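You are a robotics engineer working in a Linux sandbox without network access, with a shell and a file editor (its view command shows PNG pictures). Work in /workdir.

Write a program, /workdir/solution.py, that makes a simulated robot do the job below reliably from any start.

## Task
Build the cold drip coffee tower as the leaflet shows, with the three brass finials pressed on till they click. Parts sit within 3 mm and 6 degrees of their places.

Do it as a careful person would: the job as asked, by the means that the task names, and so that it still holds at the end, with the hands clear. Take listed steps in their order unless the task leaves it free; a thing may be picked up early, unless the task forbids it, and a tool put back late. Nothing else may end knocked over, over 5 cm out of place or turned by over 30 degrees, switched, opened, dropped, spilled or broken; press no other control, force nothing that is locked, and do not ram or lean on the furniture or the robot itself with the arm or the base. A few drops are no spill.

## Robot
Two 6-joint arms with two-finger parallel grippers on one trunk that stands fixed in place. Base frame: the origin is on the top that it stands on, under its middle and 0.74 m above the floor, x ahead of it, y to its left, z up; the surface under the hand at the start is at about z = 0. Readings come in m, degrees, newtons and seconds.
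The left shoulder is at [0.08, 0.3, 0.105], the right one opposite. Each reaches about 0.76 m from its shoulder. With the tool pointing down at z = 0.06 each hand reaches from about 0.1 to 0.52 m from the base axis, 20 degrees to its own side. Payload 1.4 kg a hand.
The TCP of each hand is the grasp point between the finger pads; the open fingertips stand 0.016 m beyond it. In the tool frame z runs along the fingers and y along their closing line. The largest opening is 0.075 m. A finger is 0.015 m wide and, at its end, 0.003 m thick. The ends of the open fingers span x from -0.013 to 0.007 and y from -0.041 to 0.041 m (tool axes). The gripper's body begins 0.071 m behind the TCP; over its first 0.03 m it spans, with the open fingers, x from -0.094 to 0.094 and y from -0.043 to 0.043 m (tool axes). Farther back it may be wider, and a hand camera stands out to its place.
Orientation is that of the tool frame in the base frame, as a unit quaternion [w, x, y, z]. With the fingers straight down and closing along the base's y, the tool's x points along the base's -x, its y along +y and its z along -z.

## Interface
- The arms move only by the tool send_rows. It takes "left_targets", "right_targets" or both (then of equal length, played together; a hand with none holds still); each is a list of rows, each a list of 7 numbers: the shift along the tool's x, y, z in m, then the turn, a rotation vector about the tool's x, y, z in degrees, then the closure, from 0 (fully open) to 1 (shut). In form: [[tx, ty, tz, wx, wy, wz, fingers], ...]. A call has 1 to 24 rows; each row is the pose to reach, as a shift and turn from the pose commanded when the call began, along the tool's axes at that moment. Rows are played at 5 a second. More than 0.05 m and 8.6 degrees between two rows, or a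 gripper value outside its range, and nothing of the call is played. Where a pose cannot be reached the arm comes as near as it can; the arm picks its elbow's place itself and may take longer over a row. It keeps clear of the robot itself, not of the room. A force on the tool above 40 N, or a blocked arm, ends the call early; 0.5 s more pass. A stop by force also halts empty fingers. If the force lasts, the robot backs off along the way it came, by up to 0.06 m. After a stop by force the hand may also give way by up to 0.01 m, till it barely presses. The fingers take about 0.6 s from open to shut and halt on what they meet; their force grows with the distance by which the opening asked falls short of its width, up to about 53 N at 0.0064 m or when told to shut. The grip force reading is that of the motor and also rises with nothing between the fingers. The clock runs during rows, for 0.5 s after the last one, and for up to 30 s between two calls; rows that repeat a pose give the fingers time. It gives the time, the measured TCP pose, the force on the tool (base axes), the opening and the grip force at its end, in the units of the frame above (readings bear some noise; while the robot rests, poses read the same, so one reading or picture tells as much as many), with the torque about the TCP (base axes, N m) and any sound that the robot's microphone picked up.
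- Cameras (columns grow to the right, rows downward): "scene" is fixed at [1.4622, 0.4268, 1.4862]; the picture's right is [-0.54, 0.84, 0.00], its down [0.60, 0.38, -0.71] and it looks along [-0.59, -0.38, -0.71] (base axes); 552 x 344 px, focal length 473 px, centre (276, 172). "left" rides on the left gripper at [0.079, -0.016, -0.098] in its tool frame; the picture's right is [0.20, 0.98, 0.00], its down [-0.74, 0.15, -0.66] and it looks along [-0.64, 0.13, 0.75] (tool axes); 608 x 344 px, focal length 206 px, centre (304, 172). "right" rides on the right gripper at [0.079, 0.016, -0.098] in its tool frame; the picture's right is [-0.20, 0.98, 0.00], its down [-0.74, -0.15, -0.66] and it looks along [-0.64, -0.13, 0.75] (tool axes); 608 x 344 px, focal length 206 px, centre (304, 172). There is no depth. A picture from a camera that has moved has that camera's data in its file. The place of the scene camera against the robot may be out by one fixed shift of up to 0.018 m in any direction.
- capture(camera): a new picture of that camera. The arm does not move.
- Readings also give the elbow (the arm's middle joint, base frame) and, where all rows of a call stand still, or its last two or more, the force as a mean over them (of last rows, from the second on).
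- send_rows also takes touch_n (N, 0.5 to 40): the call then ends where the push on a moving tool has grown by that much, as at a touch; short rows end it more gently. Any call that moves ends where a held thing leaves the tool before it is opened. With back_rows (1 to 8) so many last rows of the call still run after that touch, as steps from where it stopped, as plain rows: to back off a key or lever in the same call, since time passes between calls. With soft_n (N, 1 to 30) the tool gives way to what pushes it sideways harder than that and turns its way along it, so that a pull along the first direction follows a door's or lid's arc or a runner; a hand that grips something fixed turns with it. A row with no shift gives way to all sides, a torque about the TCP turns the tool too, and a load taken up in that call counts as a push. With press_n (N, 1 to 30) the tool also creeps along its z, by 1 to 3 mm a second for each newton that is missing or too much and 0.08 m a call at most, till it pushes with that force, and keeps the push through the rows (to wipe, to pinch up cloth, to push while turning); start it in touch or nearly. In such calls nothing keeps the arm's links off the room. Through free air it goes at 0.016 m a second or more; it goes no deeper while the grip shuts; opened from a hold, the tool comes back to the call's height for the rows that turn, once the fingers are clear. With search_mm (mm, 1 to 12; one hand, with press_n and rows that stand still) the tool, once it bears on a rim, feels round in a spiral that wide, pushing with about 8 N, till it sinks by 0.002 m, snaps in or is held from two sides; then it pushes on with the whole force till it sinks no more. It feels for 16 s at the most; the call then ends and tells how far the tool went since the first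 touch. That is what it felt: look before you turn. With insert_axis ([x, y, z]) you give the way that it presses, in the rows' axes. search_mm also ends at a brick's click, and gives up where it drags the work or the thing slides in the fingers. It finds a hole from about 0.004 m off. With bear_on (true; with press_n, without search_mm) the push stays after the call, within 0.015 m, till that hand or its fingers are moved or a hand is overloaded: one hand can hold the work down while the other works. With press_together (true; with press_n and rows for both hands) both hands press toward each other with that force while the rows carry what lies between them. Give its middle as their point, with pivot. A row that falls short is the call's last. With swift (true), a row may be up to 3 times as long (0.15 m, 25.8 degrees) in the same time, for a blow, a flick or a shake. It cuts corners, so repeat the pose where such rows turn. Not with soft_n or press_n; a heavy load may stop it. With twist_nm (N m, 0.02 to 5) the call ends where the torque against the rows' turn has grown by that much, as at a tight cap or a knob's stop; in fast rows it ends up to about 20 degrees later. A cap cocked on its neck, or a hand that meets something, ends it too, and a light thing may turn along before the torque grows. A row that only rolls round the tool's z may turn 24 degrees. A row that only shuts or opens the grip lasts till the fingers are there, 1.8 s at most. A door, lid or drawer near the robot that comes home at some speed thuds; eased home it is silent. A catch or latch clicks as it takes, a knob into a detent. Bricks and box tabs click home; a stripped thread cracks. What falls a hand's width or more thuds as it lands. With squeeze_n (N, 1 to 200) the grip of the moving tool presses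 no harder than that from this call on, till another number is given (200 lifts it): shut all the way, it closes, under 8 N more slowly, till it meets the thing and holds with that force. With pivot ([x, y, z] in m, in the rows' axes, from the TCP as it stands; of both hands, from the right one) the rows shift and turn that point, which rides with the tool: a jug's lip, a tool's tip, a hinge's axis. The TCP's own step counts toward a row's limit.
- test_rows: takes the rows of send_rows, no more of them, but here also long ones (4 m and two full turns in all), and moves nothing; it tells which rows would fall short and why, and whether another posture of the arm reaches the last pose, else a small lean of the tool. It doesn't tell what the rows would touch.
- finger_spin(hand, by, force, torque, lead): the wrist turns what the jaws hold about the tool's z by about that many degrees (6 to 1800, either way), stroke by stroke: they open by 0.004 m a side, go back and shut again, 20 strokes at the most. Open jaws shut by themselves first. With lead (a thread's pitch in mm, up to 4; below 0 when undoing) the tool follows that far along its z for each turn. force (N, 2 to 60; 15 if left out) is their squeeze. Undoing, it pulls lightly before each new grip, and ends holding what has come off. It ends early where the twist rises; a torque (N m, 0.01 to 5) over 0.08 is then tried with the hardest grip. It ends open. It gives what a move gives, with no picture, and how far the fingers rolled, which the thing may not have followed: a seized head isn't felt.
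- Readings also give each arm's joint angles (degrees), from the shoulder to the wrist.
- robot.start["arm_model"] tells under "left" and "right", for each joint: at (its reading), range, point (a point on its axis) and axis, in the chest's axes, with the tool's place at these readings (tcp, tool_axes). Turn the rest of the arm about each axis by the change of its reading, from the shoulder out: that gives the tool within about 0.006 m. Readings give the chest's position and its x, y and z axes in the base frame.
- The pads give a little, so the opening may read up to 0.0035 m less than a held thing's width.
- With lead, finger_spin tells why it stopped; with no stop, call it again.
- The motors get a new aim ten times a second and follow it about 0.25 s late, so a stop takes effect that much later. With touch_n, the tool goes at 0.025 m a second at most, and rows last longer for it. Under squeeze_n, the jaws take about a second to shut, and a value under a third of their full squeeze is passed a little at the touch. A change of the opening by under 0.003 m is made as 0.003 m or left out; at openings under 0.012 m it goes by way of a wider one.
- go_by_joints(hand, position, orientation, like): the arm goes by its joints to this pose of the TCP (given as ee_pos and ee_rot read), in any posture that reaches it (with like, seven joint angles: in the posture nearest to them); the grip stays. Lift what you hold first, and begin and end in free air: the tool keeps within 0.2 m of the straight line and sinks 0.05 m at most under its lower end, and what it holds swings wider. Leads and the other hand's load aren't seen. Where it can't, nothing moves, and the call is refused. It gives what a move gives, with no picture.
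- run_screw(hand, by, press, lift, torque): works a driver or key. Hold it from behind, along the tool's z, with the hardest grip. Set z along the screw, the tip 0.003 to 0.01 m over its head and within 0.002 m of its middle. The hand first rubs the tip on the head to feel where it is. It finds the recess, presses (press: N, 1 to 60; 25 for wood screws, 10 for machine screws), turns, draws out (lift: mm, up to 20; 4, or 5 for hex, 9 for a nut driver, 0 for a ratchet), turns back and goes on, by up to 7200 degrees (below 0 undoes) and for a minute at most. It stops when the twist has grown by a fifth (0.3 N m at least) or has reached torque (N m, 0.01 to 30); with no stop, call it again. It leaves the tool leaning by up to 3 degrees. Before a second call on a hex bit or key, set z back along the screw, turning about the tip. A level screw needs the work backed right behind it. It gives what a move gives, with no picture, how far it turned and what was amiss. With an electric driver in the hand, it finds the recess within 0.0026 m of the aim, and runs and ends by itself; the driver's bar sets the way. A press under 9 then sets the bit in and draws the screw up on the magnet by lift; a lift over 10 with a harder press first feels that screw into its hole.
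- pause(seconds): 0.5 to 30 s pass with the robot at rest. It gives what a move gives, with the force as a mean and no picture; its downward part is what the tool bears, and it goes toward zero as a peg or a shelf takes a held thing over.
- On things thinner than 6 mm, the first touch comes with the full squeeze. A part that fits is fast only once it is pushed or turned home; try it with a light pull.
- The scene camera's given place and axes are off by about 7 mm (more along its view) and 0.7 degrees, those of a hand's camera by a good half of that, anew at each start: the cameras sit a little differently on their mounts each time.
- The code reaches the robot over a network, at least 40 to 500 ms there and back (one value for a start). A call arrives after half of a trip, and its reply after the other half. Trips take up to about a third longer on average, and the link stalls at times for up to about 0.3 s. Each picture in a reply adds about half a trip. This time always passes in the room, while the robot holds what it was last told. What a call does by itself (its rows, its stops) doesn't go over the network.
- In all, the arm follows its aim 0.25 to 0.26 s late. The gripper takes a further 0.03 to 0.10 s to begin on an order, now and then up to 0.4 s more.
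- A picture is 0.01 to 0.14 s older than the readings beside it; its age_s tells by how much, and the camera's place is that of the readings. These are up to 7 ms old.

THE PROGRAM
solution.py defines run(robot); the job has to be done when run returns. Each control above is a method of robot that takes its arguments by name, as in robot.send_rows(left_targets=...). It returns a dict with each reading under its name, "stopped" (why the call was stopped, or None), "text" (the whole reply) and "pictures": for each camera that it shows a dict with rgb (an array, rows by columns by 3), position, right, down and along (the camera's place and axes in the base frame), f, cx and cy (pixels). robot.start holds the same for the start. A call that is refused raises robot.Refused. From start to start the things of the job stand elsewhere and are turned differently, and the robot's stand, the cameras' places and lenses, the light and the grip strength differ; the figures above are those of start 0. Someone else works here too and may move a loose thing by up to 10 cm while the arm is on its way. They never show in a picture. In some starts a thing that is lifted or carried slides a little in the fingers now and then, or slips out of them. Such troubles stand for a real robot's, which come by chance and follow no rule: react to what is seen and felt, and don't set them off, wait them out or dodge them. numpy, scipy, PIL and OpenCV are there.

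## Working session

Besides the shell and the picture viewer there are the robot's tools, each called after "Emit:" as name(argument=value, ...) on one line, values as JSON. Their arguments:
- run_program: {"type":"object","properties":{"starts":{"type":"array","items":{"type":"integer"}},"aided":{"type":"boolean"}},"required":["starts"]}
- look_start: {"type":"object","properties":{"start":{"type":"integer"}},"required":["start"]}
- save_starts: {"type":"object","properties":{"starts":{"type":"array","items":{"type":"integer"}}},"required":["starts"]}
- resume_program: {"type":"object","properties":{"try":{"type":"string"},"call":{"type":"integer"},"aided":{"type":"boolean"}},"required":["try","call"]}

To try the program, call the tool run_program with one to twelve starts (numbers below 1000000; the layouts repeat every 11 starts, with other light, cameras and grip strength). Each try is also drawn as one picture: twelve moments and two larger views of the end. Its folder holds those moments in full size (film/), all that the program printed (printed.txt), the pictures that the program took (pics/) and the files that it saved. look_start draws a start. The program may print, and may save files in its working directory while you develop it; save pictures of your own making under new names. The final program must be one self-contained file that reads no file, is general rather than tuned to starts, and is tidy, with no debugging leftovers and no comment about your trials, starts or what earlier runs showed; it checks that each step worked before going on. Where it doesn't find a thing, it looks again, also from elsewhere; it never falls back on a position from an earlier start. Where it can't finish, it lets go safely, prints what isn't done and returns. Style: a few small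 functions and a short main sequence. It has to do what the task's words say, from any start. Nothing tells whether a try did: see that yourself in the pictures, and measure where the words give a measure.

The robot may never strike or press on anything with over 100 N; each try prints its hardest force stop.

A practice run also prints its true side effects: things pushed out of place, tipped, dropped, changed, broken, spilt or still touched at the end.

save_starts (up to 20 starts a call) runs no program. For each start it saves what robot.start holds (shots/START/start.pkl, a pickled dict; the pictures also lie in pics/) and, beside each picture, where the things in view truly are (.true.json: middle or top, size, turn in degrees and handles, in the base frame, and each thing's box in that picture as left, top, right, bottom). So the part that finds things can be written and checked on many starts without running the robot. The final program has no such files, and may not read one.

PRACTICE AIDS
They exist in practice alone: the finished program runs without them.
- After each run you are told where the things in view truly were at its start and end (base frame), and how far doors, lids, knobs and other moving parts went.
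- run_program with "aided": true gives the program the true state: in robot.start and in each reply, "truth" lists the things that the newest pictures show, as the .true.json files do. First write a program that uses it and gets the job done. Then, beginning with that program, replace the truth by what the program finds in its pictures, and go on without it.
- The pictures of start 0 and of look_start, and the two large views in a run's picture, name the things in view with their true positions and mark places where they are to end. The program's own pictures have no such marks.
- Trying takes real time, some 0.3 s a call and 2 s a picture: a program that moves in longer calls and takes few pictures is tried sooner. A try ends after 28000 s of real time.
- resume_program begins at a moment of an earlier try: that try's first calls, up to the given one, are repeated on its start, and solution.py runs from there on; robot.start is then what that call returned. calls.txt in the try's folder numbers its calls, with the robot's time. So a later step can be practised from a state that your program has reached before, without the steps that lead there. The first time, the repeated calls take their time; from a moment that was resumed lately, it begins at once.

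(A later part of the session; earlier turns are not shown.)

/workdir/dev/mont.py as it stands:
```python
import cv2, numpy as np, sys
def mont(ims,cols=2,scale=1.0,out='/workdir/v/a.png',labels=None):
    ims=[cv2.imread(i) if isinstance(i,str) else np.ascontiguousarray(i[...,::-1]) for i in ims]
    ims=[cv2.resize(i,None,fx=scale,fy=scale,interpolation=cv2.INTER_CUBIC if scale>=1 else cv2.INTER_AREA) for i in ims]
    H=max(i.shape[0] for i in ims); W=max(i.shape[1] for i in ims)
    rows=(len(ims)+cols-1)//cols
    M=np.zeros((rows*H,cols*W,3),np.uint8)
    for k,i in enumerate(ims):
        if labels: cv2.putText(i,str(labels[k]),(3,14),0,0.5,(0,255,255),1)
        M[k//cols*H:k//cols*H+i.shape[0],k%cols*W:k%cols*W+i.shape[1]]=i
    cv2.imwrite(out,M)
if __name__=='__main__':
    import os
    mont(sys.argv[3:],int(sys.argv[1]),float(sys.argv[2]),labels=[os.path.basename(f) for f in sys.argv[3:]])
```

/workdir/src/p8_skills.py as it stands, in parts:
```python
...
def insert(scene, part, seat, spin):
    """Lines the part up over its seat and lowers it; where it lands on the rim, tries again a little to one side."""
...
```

```bash
cd /workdir; ls runs/040_start79/pics | sed -n '1,6p;$p'; cat dev/lib.py | head -70; awk '{print $2}' runs/040_start79/calls.txt | awk 'NR%50==0{printf "%d:%s ", NR,$1}'
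```

```text
000_left.json
000_left.png
000_right.json
000_right.png
000_scene.json
000_scene.png
999_right.png
import sys, os, glob, pickle, time
sys.path.insert(0,'/workdir/dev'); os.chdir('/workdir')
for _f in sorted(glob.glob('/workdir/src/p*.py')): exec(compile(open(_f).read(),_f,'exec'))
np.set_printoptions(precision=4,suppress=True,linewidth=200)
from mont import mont
def overlay(view,things,S=2,crop=None,gamma=0.8,marks=True):
    im=cv2.resize((255*(view.picture['rgb']/255.)**gamma).astype(np.uint8),None,fx=S,fy=S,interpolation=cv2.INTER_CUBIC)
    for t in things:
        if not t.parent: continue
        P,uv,n,m,room=view.contour(t)
        if not len(P): continue
        off,b=view.edges(uv,n,m,room,1.5)
        for p,o,bb in zip(uv,off,b):
            c=(0,255,0) if abs(o)<0.8 and bb>0.35 else (255,0,0)
            cv2.circle(im,tuple((((p+0.5)*S-0.5)*16).astype(int).tolist()),int(16*(0.6 if S<3 else 1)),c,-1,cv2.LINE_AA,4)
    if crop is not None: x0,y0,x1,y1=[int(v*S) for v in crop]; im=im[max(y0,0):y1,max(x0,0):x1]
    return im
KIND={'tower base':'base','tower shelf':'shelf','drip dish':'drip dish','small carafe':'carafe','white funnel':'funnel','pale post':'pale post','dark post':'dark post','coffee cylinder':'coffee cylinder','steel filter':'filter','red spreader':'spreader','water globe':'globe','globe lid':'lid','drip needle':'needle','brass finial':'finial'}
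def truth_pose(t):
    k=KIND.get(t['name'])
    if k is None: return None,None
    c=np.array(t['centre']); T=shift(c[0],c[1],t['foot_top_z'][0])
    if k in('base','shelf'): T=T@turn('z',t['yaw']+90)@shift(x=-0.01675)
    return k,T
def tlist(r):
    T=r['truth']; return T['things'] if isinstance(T,dict) else T
def replay(run):
    """yields (index, merged reply, hand, picture) for captures; calls on_read for moves"""
    L=pickle.load(open(run+'/log.pkl','rb')); return L
exec(open('/workdir/dev/wrap.py').read()); look=_look
class Still:
    def __init__(s,start): s.start=start
def load(run):
    L=pickle.load(open(run+'/log.pkl','rb')); files=[f for f in sorted(glob.glob(run+'/pics/*.png'),key=lambda f:int(os.path.basename(f).split('_')[0])) if not os.path.basename(f).startswith('000')]
    caps=[i for i,l in enumerate(L) if l[0]=='capture']
    assert len(files)>=len(caps),(len(files),len(caps))
    return L,dict(zip(caps,files))
def picture(L,files,i):
    h=L[i][1]['camera']; return dict(L[i][2]['pictures'][h],rgb=cv2.imread(files[i])[...,::-1].copy())
def views(run,scene=None):
    L,files=load(run); sc=scene or Scene(Still(L[0][2]))
    for h,a in sc.arms.items(): View(sc,a,L[0][2]['pictures'][h]).fit(a.fingers)
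    yield sc
    for i,(name,kw,r) in enumerate(L):
        if i and 'right_ee_pos' in r:
            for a in sc.arms.values(): a.read(r)
        if name=='capture': yield View(sc,sc.arms[kw['camera']],picture(L,files,i))
def all_truth(run):
    L=pickle.load(open(run+'/log.pkl','rb')); T={}
    for _,_,r in L:
        if r.get('truth'):
            for t in tlist(r): T.setdefault((t['name'],tuple(t['centre'])),t)
    return list(T.values())
_runs={}
def snap(run,i):
    if run not in _runs: _runs[run]=load(run)
    L,files=_runs[run]; h=L[i][1]['camera']; sc=_restore(pickle.load(open(f'{run}/snap/{i:03d}_{h}.pkl','rb')))
    return View(sc,sc.arms[h],picture(L,files,i))

state_of,restored=_state,_restore
def load(run):
    L=pickle.load(open(run+'/log.pkl','rb')); files=[f for f in sorted(glob.glob(run+'/pics/*.png'),key=lambda f:int(os.path.basename(f).split('_')[0])) if not os.path.basename(f).startswith('000')]
    import re; c0=int(re.search(r'^CALL0=(\d+)',open(run+'/solution.py').read(),re.M).group(1)); L=[L[0]]*(c0+1)+L[1:]
    caps=[i for i,l in enumerate(L) if l[0]=='capture']
    return L,dict(zip(caps,files[len(files)-len(caps):]))
50:122.7 100:205.2 150:296.1 200:386.3 250:480.0 300:553.2 350:653.3 400:736.1 450:836.6 500:938.2 550:993.2 600:1044.7 650:1095.5 700:1147.9 750:1229.1 800:1295.2 850:1352.1 900:1408.4 950:1511.2 1000:1575.8 1050:1626.7 1100:1680.4 1150:1734.0 1200:1829.1 1250:1882.0 1300:1934.5 1350:1986.0 1400:2088.9 1450:2158.0 1500:2211.2 1550:2262.0 1600:2344.3 1650:2408.2 1700:2460.4 1750:2509.9 1800:2605.3 1850:2663.1 1900:2732.4 
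```

```bash
cd /workdir; cat src/p3_belief.py src/p4_vision.py
```

```text
# ---------------------------------------------------------------- what is believed

class Belief:
    """Mean and covariance of everything that is estimated. As a parent of things it stands for the room."""

    def __init__(self, size=250):
        self.mean, self.cov, self.used = np.zeros(size), np.zeros((size, size)), 0
        self.pose, self.jacobian = np.eye(4), np.zeros((6, size))

    def claim(self, sigma):
        slot = slice(self.used, self.used + len(sigma))
        self.used = slot.stop
        self.forget(slot, sigma)
        return slot

    def forget(self, slot, sigma, keep=0.0):
        """Keeps a share of the entries' values and lets them relax toward the given spread."""
        keep = keep + np.zeros(len(sigma))
        self.mean[slot] *= keep
        self.cov[slot] *= keep[:, None]
        self.cov[:, slot] *= keep
        self.loosen(slot, sigma * np.sqrt(1 - keep ** 2))

    def loosen(self, slot, sigma):
        self.cov[slot, slot] += np.diag(np.square(sigma))

    @contextlib.contextmanager
    def trial(self):
        """What is learnt within is dropped afterwards."""
        mean, cov = self.mean.copy(), self.cov.copy()
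        yield
        self.mean, self.cov = mean, cov

    def measure(self, effect, miss, sigma):
        gain = self.cov @ effect.T @ inv(effect @ self.cov @ effect.T + np.eye(len(miss)) * sigma ** 2)
        self.mean, self.cov = self.mean + gain @ miss, self.cov - gain @ effect @ self.cov


class Thing:
    """A rigid thing that rides on its parent, off by an estimated twist. It has no parent until it is found."""

    def __init__(self, belief, kind):
        self.belief, self.kind, self.shape = belief, kind, SHAPES.get(kind)
        self.slot, self.parent, self.built = belief.claim(np.zeros(6)), None, None
        self.hints = []  # poses that it has had before it was taken or lost

    def put(self, parent, pose, sigma, pivot=None):
        """Starts the estimate afresh. The spread is taken about the pivot, an upright frame by default."""
        pivot = shift(*pose[:3, 3]) if pivot is None else pivot
        self.parent, self.pivot, self.rest = parent, inv(parent.pose) @ pivot, inv(pivot) @ pose
        self.belief.forget(self.slot, sigma)

    def loosen(self, sigma):
        self.belief.loosen(self.slot, sigma)

    def loosen_along(self, step):
        step = np.r_[step @ (self.parent.pose @ self.pivot)[:3, :3], 0, 0, 0]
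        self.belief.cov[self.slot, self.slot] += np.outer(step, step)

    def lose(self):
        self.hints, self.parent = [self.pose] + self.hints[-1:], None

    @property
    def root(self):
        return self.parent.root if isinstance(self.parent, Thing) else self

    @property
    def known(self):
        return self.root.parent is not None

    @property
    def anchor(self):
        return self.parent.pose @ self.pivot @ from_twist(self.belief.mean[self.slot])

    @property
    def pose(self):
        """Where it is or, while it is lost, where it was last."""
        return self.anchor @ self.rest if self.parent else self.hints[0]

    @property
    def middle(self):
        return carry(self.pose, self.shape.middle[None])[0]

    @property
    def jacobian(self):
        """The thing's twist about the origin for a change in each entry of the belief."""
        jacobian, axes = self.parent.jacobian.copy(), self.parent.pose @ self.pivot
        axes[:3, 3] = self.anchor[:3, 3]
        jacobian[:, self.slot] = adjoint(axes)
        return jacobian


class Mast:
    """The bearer of the fixed camera."""
    RANGE = 3.0

    def __init__(self, belief, picture):
        self.camera, self.lens, self.table_colour = Thing(belief, 'camera'), belief.claim([0.009, 1.0, 1.0]), None
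        pose = np.r_[np.transpose([picture[key] for key in ('right', 'down', 'along', 'position')]), [[0, 0, 0, 1]]]
        self.camera.put(belief, pose, spread(11, 11, 0.5, 0.5))


class Arm:
    """An arm whose tool is truly off its readings: as if each joint had a fixed error, a sag and some play,
    and the stand were shifted so as to make up for these in the starting posture."""
    RANGE = 0.45  # up to here its camera is trusted in a search
    OFFSET = np.array([0, 0, 0.5, 2.5, 0, 0])
    FIXED = np.r_[0.5, 0.8, 1.0, 2.8, 0.8, 1.6,  0, 0.1, 0.2, 0.5, 1.0, 0.1,  0, 0.3, 0, 0.1, 0.5, 0.3]
    PLAY = np.array([0.35, 0.3, 0.25, 0.3, 0.45, 0.45])
    MOUNT = shift(0.079, 0.016, -0.098) @ turn('z', 101.54) @ turn('x', -41.03)

    def __init__(self, belief, hand, reply):
        self.belief, self.hand, self.joints, self.cached = belief, hand, None, (None, None)
        self.errors = belief.claim(np.r_[self.FIXED, self.PLAY])
        self.stand = belief.claim(spread(20, 12, 0.6, 0))
        self.lens = belief.claim([0.009, 1.0, 1.0])
        self.camera, self.fingers = Thing(belief, 'camera'), Thing(belief, 'fingers')
        self.read(reply)
        belief.measure((adjoint(shift(*-self.pose[:3, 3])) @ self.jacobian)[:3],
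                       (forward(hand, self.joints)[6] - self.pose)[:3, 3], 0.002)
        self.camera.put(self, self.pose @ MIRROR[hand] @ self.MOUNT @ np.diag([MIRROR[hand][1, 1], 1, 1, 1]),
                        spread(3.5, 3.5, 0.4, 0.4))
        self.fingers.put(self, self.pose, np.zeros(6))
        self.command, self.closure, self.way = self.joints, 0.0, np.zeros(6)
        self.table_colour, self.load = None, None

    def read(self, reply):
        joints = np.array(reply[self.hand + '_joint angles'])[[0, 1, 3, 4, 5, 6]]
        if self.joints is not None:
            travel = abs(joints - self.joints)
            self.belief.forget(slice(self.errors.stop - 6, self.errors.stop), self.PLAY,
                               np.exp(-travel / 8 - 0.06 * (travel.max() > 0.15)))
        self.reply, self.joints, self.opening = reply, joints, reply[self.hand + '_opening']
        self.terms, self.fingers.shape = self.error_terms(joints), jaws(round(self.opening, 4))

    def loosen(self, times):
        self.belief.loosen(self.errors, times * 0.1 * np.r_[self.FIXED, self.PLAY])
        self.belief.loosen(self.stand, times * spread(1, 0.6, 0.06, 0.03))

    def error_terms(self, joints):
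        load = gravity_torques(self.hand, joints)
        return np.hstack([np.diag(term) for term in (np.ones(6), load, np.tanh(load / 0.1), np.ones(6))])

    def reading_for(self, joints):
        """What the joints will read when they truly stand at these angles."""
        terms = self.error_terms(joints - self.true_joints + self.joints)
        terms[:, -6:] *= np.exp(-abs(joints - self.true_joints) / 8)
        return joints - self.OFFSET - terms @ self.belief.mean[self.errors]

    @property
    def true_joints(self):
        return self.joints + self.OFFSET + self.terms @ self.belief.mean[self.errors]

    @property
    def base(self):
        return shift(0.005, 0, -0.002) @ turn('y', -0.6) @ from_twist(self.belief.mean[self.stand])

    def frames(self, joints):
        base = self.base
        return [base @ frame for frame in forward(self.hand, joints)]

    def reach(self, tool):
        """True joint angles for a tool frame or a stack of them; NaN where there are none."""
        return inverse(self.hand, inv(self.base) @ tool)

    def headroom(self, joints):
        """How many degrees each joint of true postures keeps from its limits, both as read and as it really stands."""
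        readings, real = joints - self.true_joints + self.joints, self.physical(joints)
        room = [readings - LIMITS[0], LIMITS[1] - readings, real - LIMITS[0] + 2, LIMITS[1] + 2 - real]
        return np.nan_to_num(np.min(room, axis=0), nan=-90)

    def relieved(self, tools, pivots):
        """Tool frames, tipped up about pivot frames as far as the arm's reach or the wrist's limit demands."""
        for _ in range(5):
            joints = self.reach(tools)
            pitch = joints[..., 3]
            excess = np.maximum(2.5 - self.headroom(joints)[..., 3], 0) * (pitch > 0) + 5 * np.isnan(pitch)
            about = shift(*np.moveaxis(pivots[..., :3, 3], -1, 0)) @ turn('z', joints[..., 0] * MIRROR[self.hand][1, 1])
            tools = about @ turn('y', -0.55 * excess) @ inv(about) @ tools
        return tools

    @property
    def links(self):
        key = np.r_[self.true_joints, self.belief.mean[self.stand]].tobytes()
        if key != self.cached[0]:
            self.cached = key, self.frames(self.true_joints)
        return self.cached[1]

    @property
    def pose(self):
        return self.links[-1]

    @property
    def jacobian(self):
        jacobian = self.belief.jacobian.copy()
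        jacobian[:, self.errors] = np.radians(joint_twists(self.hand, self.links)) @ self.terms
        jacobian[:, self.stand] = np.eye(6)
        return jacobian

    def physical(self, joints):
        """The angles that the links really take, on the unshifted stand, to bring the tool where it is believed."""
        real = inverse(self.hand, self.frames(joints)[6])
        return np.where((abs(real - joints) < 45).all(-1, keepdims=True), real, joints)

    def bodies(self, real, carried=()):
        """Shapes and frames of the links at their real angles, and of things that ride on the tool."""
        frames = forward(self.hand, real)
        return ([(shape, frames[number] @ MIRROR[self.hand]) for number, shape in LINKS]
                + [(shape, frames[6] @ grip) for shape, grip in carried])

    def camera_at(self, tools):
        return tools @ inv(self.pose) @ self.camera.pose


# ---------------------------------------------------------------- seeing

# Mean and spread of log(red / green), log(blue / green) and log(brightness), each against the table's.
COLOURS = {
    'faint': ((0, 0, 0), (0.04, 0.04, 0.35)),
    'walnut': ((0.38, -0.32, -0.3), (0.07, 0.09, 0.45)),
    'oak': ((0.33, -0.47, -0.25), (0.06, 0.09, 0.45)),
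    'ebony': ((0.23, -0.21, -1.25), (0.1, 0.13, 0.4)),
    'brass': ((0.38, -1.05, -0.6), (0.13, 0.33, 0.65)),
    'red': ((0.9, -0.15, -0.5), (0.25, 0.15, 0.5)),
    'white': ((0.12, -0.15, 0.25), (0.05, 0.06, 0.3)),
    'paper': ((0.135, -0.155, 0.45), (0.025, 0.025, 0.13)),
    'steel': ((0.10, -0.08, 0.0), (0.05, 0.06, 0.6)),
    'black': ((0.09, -0.06, -1.0), (0.07, 0.07, 0.55)),
    'rubber': ((0.04, 0.02, -1.4), (0.08, 0.08, 0.45)),
    'hand': ((0.11, -0.09, -1.1), (0.08, 0.08, 0.5)),
    'glass': ((-0.05, -0.07, -0.1), (0.06, 0.07, 0.35)),
}
MATERIALS = list(COLOURS)
SHADES, SHADE_SPREADS = np.array(list(COLOURS.values())).transpose(1, 0, 2)
GLASS, FAINT, BRASS, STEEL = map(MATERIALS.index, ('glass', 'faint', 'brass', 'steel'))


def sample(image, pixels):
    """Interpolated values of an image at any array of (column, row) places."""
    flat = pixels.reshape(-1, 2).astype(np.float32)
    grid = np.pad(flat, ((0, -len(flat) % 512 + 512), (0, 0))).reshape(-1, 512, 2)
    values = cv2.remap(image, grid, None, cv2.INTER_LINEAR, borderMode=cv2.BORDER_REPLICATE)
    return values.reshape(-1, 3)[:len(flat)].reshape(pixels.shape[:-1] + (3,))


def likeness(colour, material):
    return 1 / (1 + (np.square((colour - SHADES[material]) / SHADE_SPREADS[material]) @ np.full(3, 1 / 6)) ** 2)


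def tint(colour):
    """Grows with each layer of glass in front of a colour; about 0 for the bare table."""
    return 0.21 - np.hypot(colour[..., 0] + 0.12, colour[..., 1] + 0.17)


def support(inner, outer, material):
    """From 0 to 1, how well two colours pass for a material's edge and whatever lies beyond it."""
    step = np.square(inner - outer) @ np.array([0.06, 0.06, 0.15]) ** -2
    step = np.where(material == GLASS, np.square(np.maximum(tint(inner) - tint(outer), 0) / 0.02), step)
    facet = (material == BRASS) * np.clip((-0.55 - outer[..., 1]) / 0.2, 0, 1)  # brass on both sides
    return step / (1 + step) * np.where(material == GLASS, 1, likeness(inner, material)) * (1 - facet)


class View:
    """A picture from a hand's camera. It holds while the arms stand, or are recalled, as they were then."""

    def __init__(self, scene, arm, picture):
        self.scene, self.arm, self.belief, self.picture = scene, arm, scene.belief, picture
        self.rgb = cv2.GaussianBlur(picture['rgb'].astype(np.float32), (0, 0), 0.7)
        self.readings = {each: each.reply for each in scene.arms.values()}
        self.size = np.array(self.rgb.shape[1::-1])
        if arm.table_colour is None:
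            arm.table_colour = self.table_colour()
        logs = np.log((self.rgb + 8) / (arm.table_colour + 8)).astype(np.float32)
        self.colour = np.dstack([logs[..., 0] - logs[..., 1], logs[..., 2] - logs[..., 1], logs.mean(-1)])

    def recall(self):
        for arm, reply in self.readings.items():
            arm.read(reply)
        return self

    def table_colour(self):
        pixels, depth = self.project(np.mgrid[0.1:0.5:0.01, -0.6:0.4:0.01, 0:1].reshape(3, -1).T)
        rgb = sample(self.rgb, pixels[self.within(pixels, depth)])
        return np.median(rgb[(rgb[:, 2] > 1.08 * rgb[:, 0]) & (rgb[:, 2] > 70)], axis=0)

    @property
    def lens(self):
        zoom, *off = self.belief.mean[self.arm.lens]
        return self.picture['f'] * (1 + zoom), np.array([self.picture['cx'], self.picture['cy']]) - 0.5 + off

    def project(self, points):
        focal, centre = self.lens
        local = carry(inv(self.arm.camera.pose), points)
        return centre + focal * local[..., :2] / np.maximum(local[..., 2:], 1e-3), local[..., 2]

    def within(self, pixels, depth, border=4):
        inside = abs(pixels - (self.size - 1) / 2) < (self.size - 1) / 2 - border
        return (depth > 0.02) & inside[..., 0] & inside[..., 1]

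    def hits(self, pixels, solids):
        """For each piece that some pixel's ray meets: its owner, the piece and the distances."""
        (focal, centre), camera = self.lens, self.arm.camera.pose
        rays = unit(np.c_[(pixels - centre) / focal, np.ones(len(pixels))])
        for owner, shape, pose in solids:
            seen_from = inv(pose) @ camera
            eye, local = seen_from[:3, 3], rays @ seen_from[:3, :3].T
            if (local @ (shape.middle - eye)).max() ** 2 > norm(shape.middle - eye) ** 2 - shape.radius ** 2:
                for piece in shape.pieces:
                    yield owner, piece, piece.entry(eye, local)

    def contour(self, thing, spacing=3.5):
        """Points on the thing's visible outline: place, pixel, outward normal, material, room inside."""
        pose, camera, focal = thing.pose, self.arm.camera.pose, self.lens[0]
        eye, found = (inv(pose) @ camera)[:3, 3], []
        for number, part in enumerate(thing.shape.pieces + thing.shape.rims):
            start, end, inside = part.outline(eye)
            lengths = focal * norm(unit(start - eye) - unit(end - eye), axis=1)
            places = np.arange(spacing / 2, lengths.sum(), spacing)
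            edge = np.searchsorted(lengths.cumsum(), places)
            points = end[edge] + (start - end)[edge] * ((lengths.cumsum()[edge] - places) / lengths[edge])[:, None]
            normals = np.cross(start - eye, end - eye)[edge]
            normals *= np.sign((normals * (eye - inside[edge])).sum(1, keepdims=True))
            found.append(np.c_[points, normals, np.tile([MATERIALS.index(part.material), part.thickness, number],
                                                        (len(edge), 1))])
        found = np.concatenate(found)
        points = carry(pose, found[:, :3])
        pixels, depth = self.project(points)
        normals = unit((found[:, 3:6] @ pose[:3, :3].T @ camera[:3, :3])[:, :2])
        material, room = found[:, 6].astype(int), found[:, 7] * focal / np.maximum(depth, 0.02) / 2
        keep = self.within(pixels, depth) & (material != FAINT)
        if keep.any():
            keep[keep] = self.unhidden(thing, found[keep, 8], material[keep], pixels[keep], normals[keep],
                                       norm(points[keep] - camera[:3, 3], axis=1))
        return points[keep], pixels[keep], normals[keep], material[keep], room[keep]

    def unhidden(self, thing, number, material, pixels, normals, distance):
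        """Leaves out what is covered, and edges that have their own material beyond them."""
        probes = np.concatenate([pixels + step * normals for step in (0, -3, 3)])
        keep, on_rim = np.ones(len(pixels), bool), number >= len(thing.shape.pieces)
        for owner, piece, depth in self.hits(probes, self.scene.solids()):
            at, inside, beyond = depth.reshape(3, -1)
            own = owner is thing and number == thing.shape.pieces.index(piece)
            blends = (material == MATERIALS.index(piece.material)) & ~on_rim & np.isfinite(beyond)
            covers = (at < distance - 0.0007) | (np.minimum(inside, beyond) < distance - 0.012)
            keep &= own | ~(blends | covers & (piece.material != 'glass' or (material == GLASS) & (owner is not thing)))
        return keep

    def unknowns(self, thing):
        """Independent ways, one standard deviation each, in which the belief may be wrong about this sight."""
        relative = adjoint(inv(thing.anchor)) @ (thing.jacobian - self.arm.camera.jacobian)
        effect = np.r_[relative * np.r_[1, 1, 1, 0.1, 0.1, 0.1][:, None],
                       np.eye(len(self.belief.mean))[self.arm.lens] * MM]
        variance, axes = np.linalg.eigh(effect @ self.belief.cov @ effect.T)
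        keep = variance > 1e-13
        return self.belief.cov @ effect.T @ axes[:, keep] / np.sqrt(variance[keep])

    def motion(self, thing, points, ways):
        """How far each point's pixel moves for each of the ways."""
        camera, focal = self.arm.camera.pose, self.lens[0]
        twists = adjoint(inv(camera)) @ (thing.jacobian - self.arm.camera.jacobian) @ ways
        local = carry(inv(camera), points)
        speed = twists[:3] + np.cross(twists[3:].T, local[:, None]).transpose(0, 2, 1)
        slope, lens = (local[:, :2] / local[:, 2:])[..., None], ways[self.arm.lens]
        return focal * ((speed[:, :2] - slope * speed[:, 2:]) / local[:, 2:, None] + slope * lens[0]) + lens[1:]

    def backing(self, pixels, normals, material, room, reach):
        inner = sample(self.colour, pixels - np.clip(room, 0.5, reach)[:, None] * normals)
        return support(inner, sample(self.colour, pixels + reach * normals), material)

    def rough_fit(self, thing, ways):
        """Searches the ways by random trials of shrinking spread for the best backed outline."""
        points, pixels, normals, material, room = self.contour(thing)
        pick = RANDOM.permutation(len(points))[:110]
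        motion = self.motion(thing, points[pick], ways)
        variance, axes = np.linalg.eigh(np.einsum('nik,nil->kl', motion, motion) / len(pick))
        scale, axes = np.sqrt(variance[variance > 0.4]), axes[:, variance > 0.4]
        if not len(scale):
            return np.zeros(ways.shape[1])
        count = int(np.clip(60 * np.prod(1 + scale / 2), 150, 5000))
        trials = RANDOM.normal(size=(count, len(scale))) * RANDOM.uniform(0.5, 1.7, (count, 1))
        for reach in [np.clip(scale.max() * share, 2, 6) for share in (0.5, 0.35, 0.2)] + [2, 1.5]:
            moved = pixels[pick] + (motion @ axes @ trials.T).transpose(2, 0, 1)
            backing = self.backing(moved, normals[pick], material[pick], room[pick], reach).mean(1)
            best = trials[np.argsort(np.square(trials).sum(1) / 2 - backing * min(len(points), 150) * 0.7)[:25]]
            jitter = RANDOM.normal(size=(300, len(scale))) * np.minimum(reach * 0.35 / scale, 0.5)
            trials = np.r_[best, np.tile(best, (12, 1)) + jitter]
        return axes @ best[0]

    def edges(self, pixels, normals, material, room, reach):
        """Offset of the likeliest edge along each normal, to a fraction of a pixel, and its backing."""
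        steps = np.arange(-reach, reach + 0.01, 0.5)
        line = pixels + steps[:, None, None] * normals
        backing = self.backing(line, normals, material, room, 2)
        contrast = (sample(self.rgb, line - np.clip(room, 0.5, 2)[:, None] * normals)
                    - sample(self.rgb, line + 2 * normals))
        slope = ((sample(self.rgb, line - normals / 2) - sample(self.rgb, line + normals / 2)) * unit(contrast)).sum(-1)
        best = (backing * np.sqrt(np.maximum(slope, 0)) * np.exp(-0.3 * (steps[:, None] / reach) ** 2)).argmax(0)
        each, near = np.arange(len(best)), np.arange(-1.5, 1.51, 0.25)
        line = pixels + (steps[best] + near[:, None])[..., None] * normals
        slope = ((sample(self.rgb, line - normals / 2) - sample(self.rgb, line + normals / 2))
                 * contrast[best, each]).sum(-1)
        slope = np.maximum(slope - 0.5 * slope.max(0), 0) + 1e-9
        return steps[best] + near @ slope / slope.sum(0), backing[best, each]

    def fit(self, thing, need=0.45):
        """Fits the thing's outline and returns the share of it that was found, or NaN if it is out of sight.

        A far-fetched fit counts for less. The belief takes the result only if the share is as high as needed.
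        """
        if len(self.contour(thing)[0]) < 5:
            return np.nan
        belief, prior, ways = self.belief, self.belief.mean.copy(), self.unknowns(thing)
        state, share = np.r_[self.rough_fit(thing, ways), 0], 0.0
        for reach, width in ((3, 1.2), (2, 0.7), (1.5, 0.5)):
            belief.mean = prior + ways @ state[:-1]
            points, pixels, normals, material, room = self.contour(thing)
            if len(points) < 4:
                share = 0.0
                break
            offset, backing = self.edges(pixels, normals, material, room, reach)
            rows = np.c_[np.einsum('ni,nik->nk', normals, self.motion(thing, points, ways)), np.full(len(points), 0.25)]
            wanted = offset + rows[:, :-1] @ state[:-1]
            for _ in range(4):
                miss = wanted - rows @ state
                weight = backing ** 2 / (1 + (miss / width) ** 2) / (0.35 ** 2 * (1 + len(points) / 30))
                certainty = np.eye(len(state)) + rows.T @ (rows * weight[:, None])
                state = np.linalg.solve(certainty, rows.T @ (weight * wanted))
            found = (abs(wanted - rows @ state) < 0.8) & (backing > 0.35)
            share = np.average(found, weights=1 - 0.7 * (material == STEEL)) * min(len(found) / 10, 1)
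            share /= max(state[:-1] @ state[:-1] / 22, 1)
        belief.mean = prior
        if share >= need:
            belief.mean = prior + ways @ state[:-1]
            belief.cov -= ways @ (np.eye(len(state)) - inv(certainty))[:-1, :-1] @ ways.T
        return share
```

```bash
cd /workdir; cat dev/mont.py; sed -n '470,580p' runs/040_start79/calls.txt | awk '{printf "%s:%s:%s ", $1,$2,substr($4,1,1)}'; echo; awk '$4=="capture"{n++; if($1>=470 && $1<=580) printf "%d->%d ", $1,n}' runs/040_start79/calls.txt; ls runs/040_start79/pics | grep png | sort -n | sed -n '235,240p'
```

```text
import cv2, numpy as np, sys
def mont(ims,cols=2,scale=1.0,out='/workdir/v/a.png',labels=None):
    ims=[cv2.imread(i) if isinstance(i,str) else np.ascontiguousarray(i[...,::-1]) for i in ims]
    ims=[cv2.resize(i,None,fx=scale,fy=scale,interpolation=cv2.INTER_CUBIC if scale>=1 else cv2.INTER_AREA) for i in ims]
    H=max(i.shape[0] for i in ims); W=max(i.shape[1] for i in ims)
    rows=(len(ims)+cols-1)//cols
    M=np.zeros((rows*H,cols*W,3),np.uint8)
    for k,i in enumerate(ims):
        if labels: cv2.putText(i,str(labels[k]),(3,14),0,0.5,(0,255,255),1)
        M[k//cols*H:k//cols*H+i.shape[0],k%cols*W:k%cols*W+i.shape[1]]=i
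    cv2.imwrite(out,M)
if __name__=='__main__':
    import os
    mont(sys.argv[3:],int(sys.argv[1]),float(sys.argv[2]),labels=[os.path.basename(f) for f in sys.argv[3:]])
470:869.2:s 471:870.6:s 472:872.6:s 473:873.0:c 474:875.4:s 475:876.8:s 476:878.6:s 477:883.4:s 478:883.7:c 479:886.2:s 480:886.5:c 481:889.8:s 482:890.1:c 483:893.2:s 484:893.5:c 485:896.3:s 486:896.6:c 487:905.3:s 488:907.2:s 489:913.0:s 490:916.6:s 491:916.9:c 492:918.7:s 493:919.0:c 494:920.5:s 495:921.9:s 496:924.1:s 497:924.4:c 498:929.8:s 499:935.8:s 500:938.2:s 501:938.5:c 502:938.9:c 503:941.4:s 504:942.4:s 505:942.7:c 506:943.1:c 507:946.2:s 508:946.5:c 509:947.0:c 510:949.1:s 511:950.1:s 512:951.1:s 513:953.0:s 514:954.0:s 515:955.0:s 516:956.0:s 517:956.3:c 518:956.7:c 519:959.4:s 520:959.8:c 521:960.2:c 522:962.6:s 523:963.6:s 524:964.6:s 525:965.6:s 526:966.8:s 527:967.8:s 528:968.8:s 529:969.1:c 530:969.6:c 531:972.5:s 532:972.8:c 533:973.3:c 534:975.7:s 535:976.7:s 536:977.7:s 537:978.9:s 538:979.9:s 539:981.0:s 540:981.3:c 541:981.7:c 542:984.7:s 543:985.0:c 544:985.4:c 545:987.7:s 546:988.7:s 547:989.7:s 548:991.0:s 549:992.0:s 550:993.2:s 551:993.5:c 552:993.9:c 553:995.9:s 554:996.9:s 555:997.9:s 556:998.2:c 557:998.6:c 558:1000.2:s 559:1001.3:s 560:1002.4:s 561:1002.8:c 562:1003.3:c 563:1006.0:s 564:1006.2:c 565:1006.7:c 566:1009.0:s 567:1010.0:s 568:1011.1:s 569:1012.1:s 570:1013.3:s 571:1014.3:s 572:1015.4:s 573:1015.7:c 574:1016.2:c 575:1018.9:s 576:1019.1:c 577:1019.6:c 578:1022.0:s 579:1023.0:s 580:1024.0:s 
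473->191 478->192 480->193 482->194 484->195 486->196 491->197 493->198 497->199 501->200 502->201 505->202 506->203 508->204 509->205 517->206 518->207 520->208 521->209 529->210 530->211 532->212 533->213 540->214 541->215 543->216 544->217 551->218 552->219 556->220 557->221 561->222 562->223 564->224 565->225 573->226 574->227 576->228 577->229 639_right.png
640_left.png
644_right.png
645_left.png
647_right.png
648_left.png
```

```bash
cd /workdir; cat > dev/show.py <<'E'
import sys,glob,os
sys.path.insert(0,'/workdir/dev')
from mont import mont
run=glob.glob('/workdir/runs/'+sys.argv[1])[0]; cols=int(sys.argv[2]); sc=float(sys.argv[3])
files=[f for f in sorted(glob.glob(run+'/pics/*.png'),key=lambda f:int(os.path.basename(f).split('_')[0])) if not os.path.basename(f).startswith('000')]
caps=[int(l.split()[0]) for l in open(run+'/calls.txt') if 'capture' in l]
d=dict(zip(caps,files)); want=[]
for a in sys.argv[4:]:
    if '-' in a: lo,hi=map(int,a.split('-')); want+=[c for c in caps if lo<=c<=hi]
    else: want.append(min(caps,key=lambda c:abs(c-int(a))))
mont([d[c] for c in want],cols,sc,labels=want)
E
python3 dev/show.py 040_start79 3 0.75 473-521
```

```text
(no output)
```

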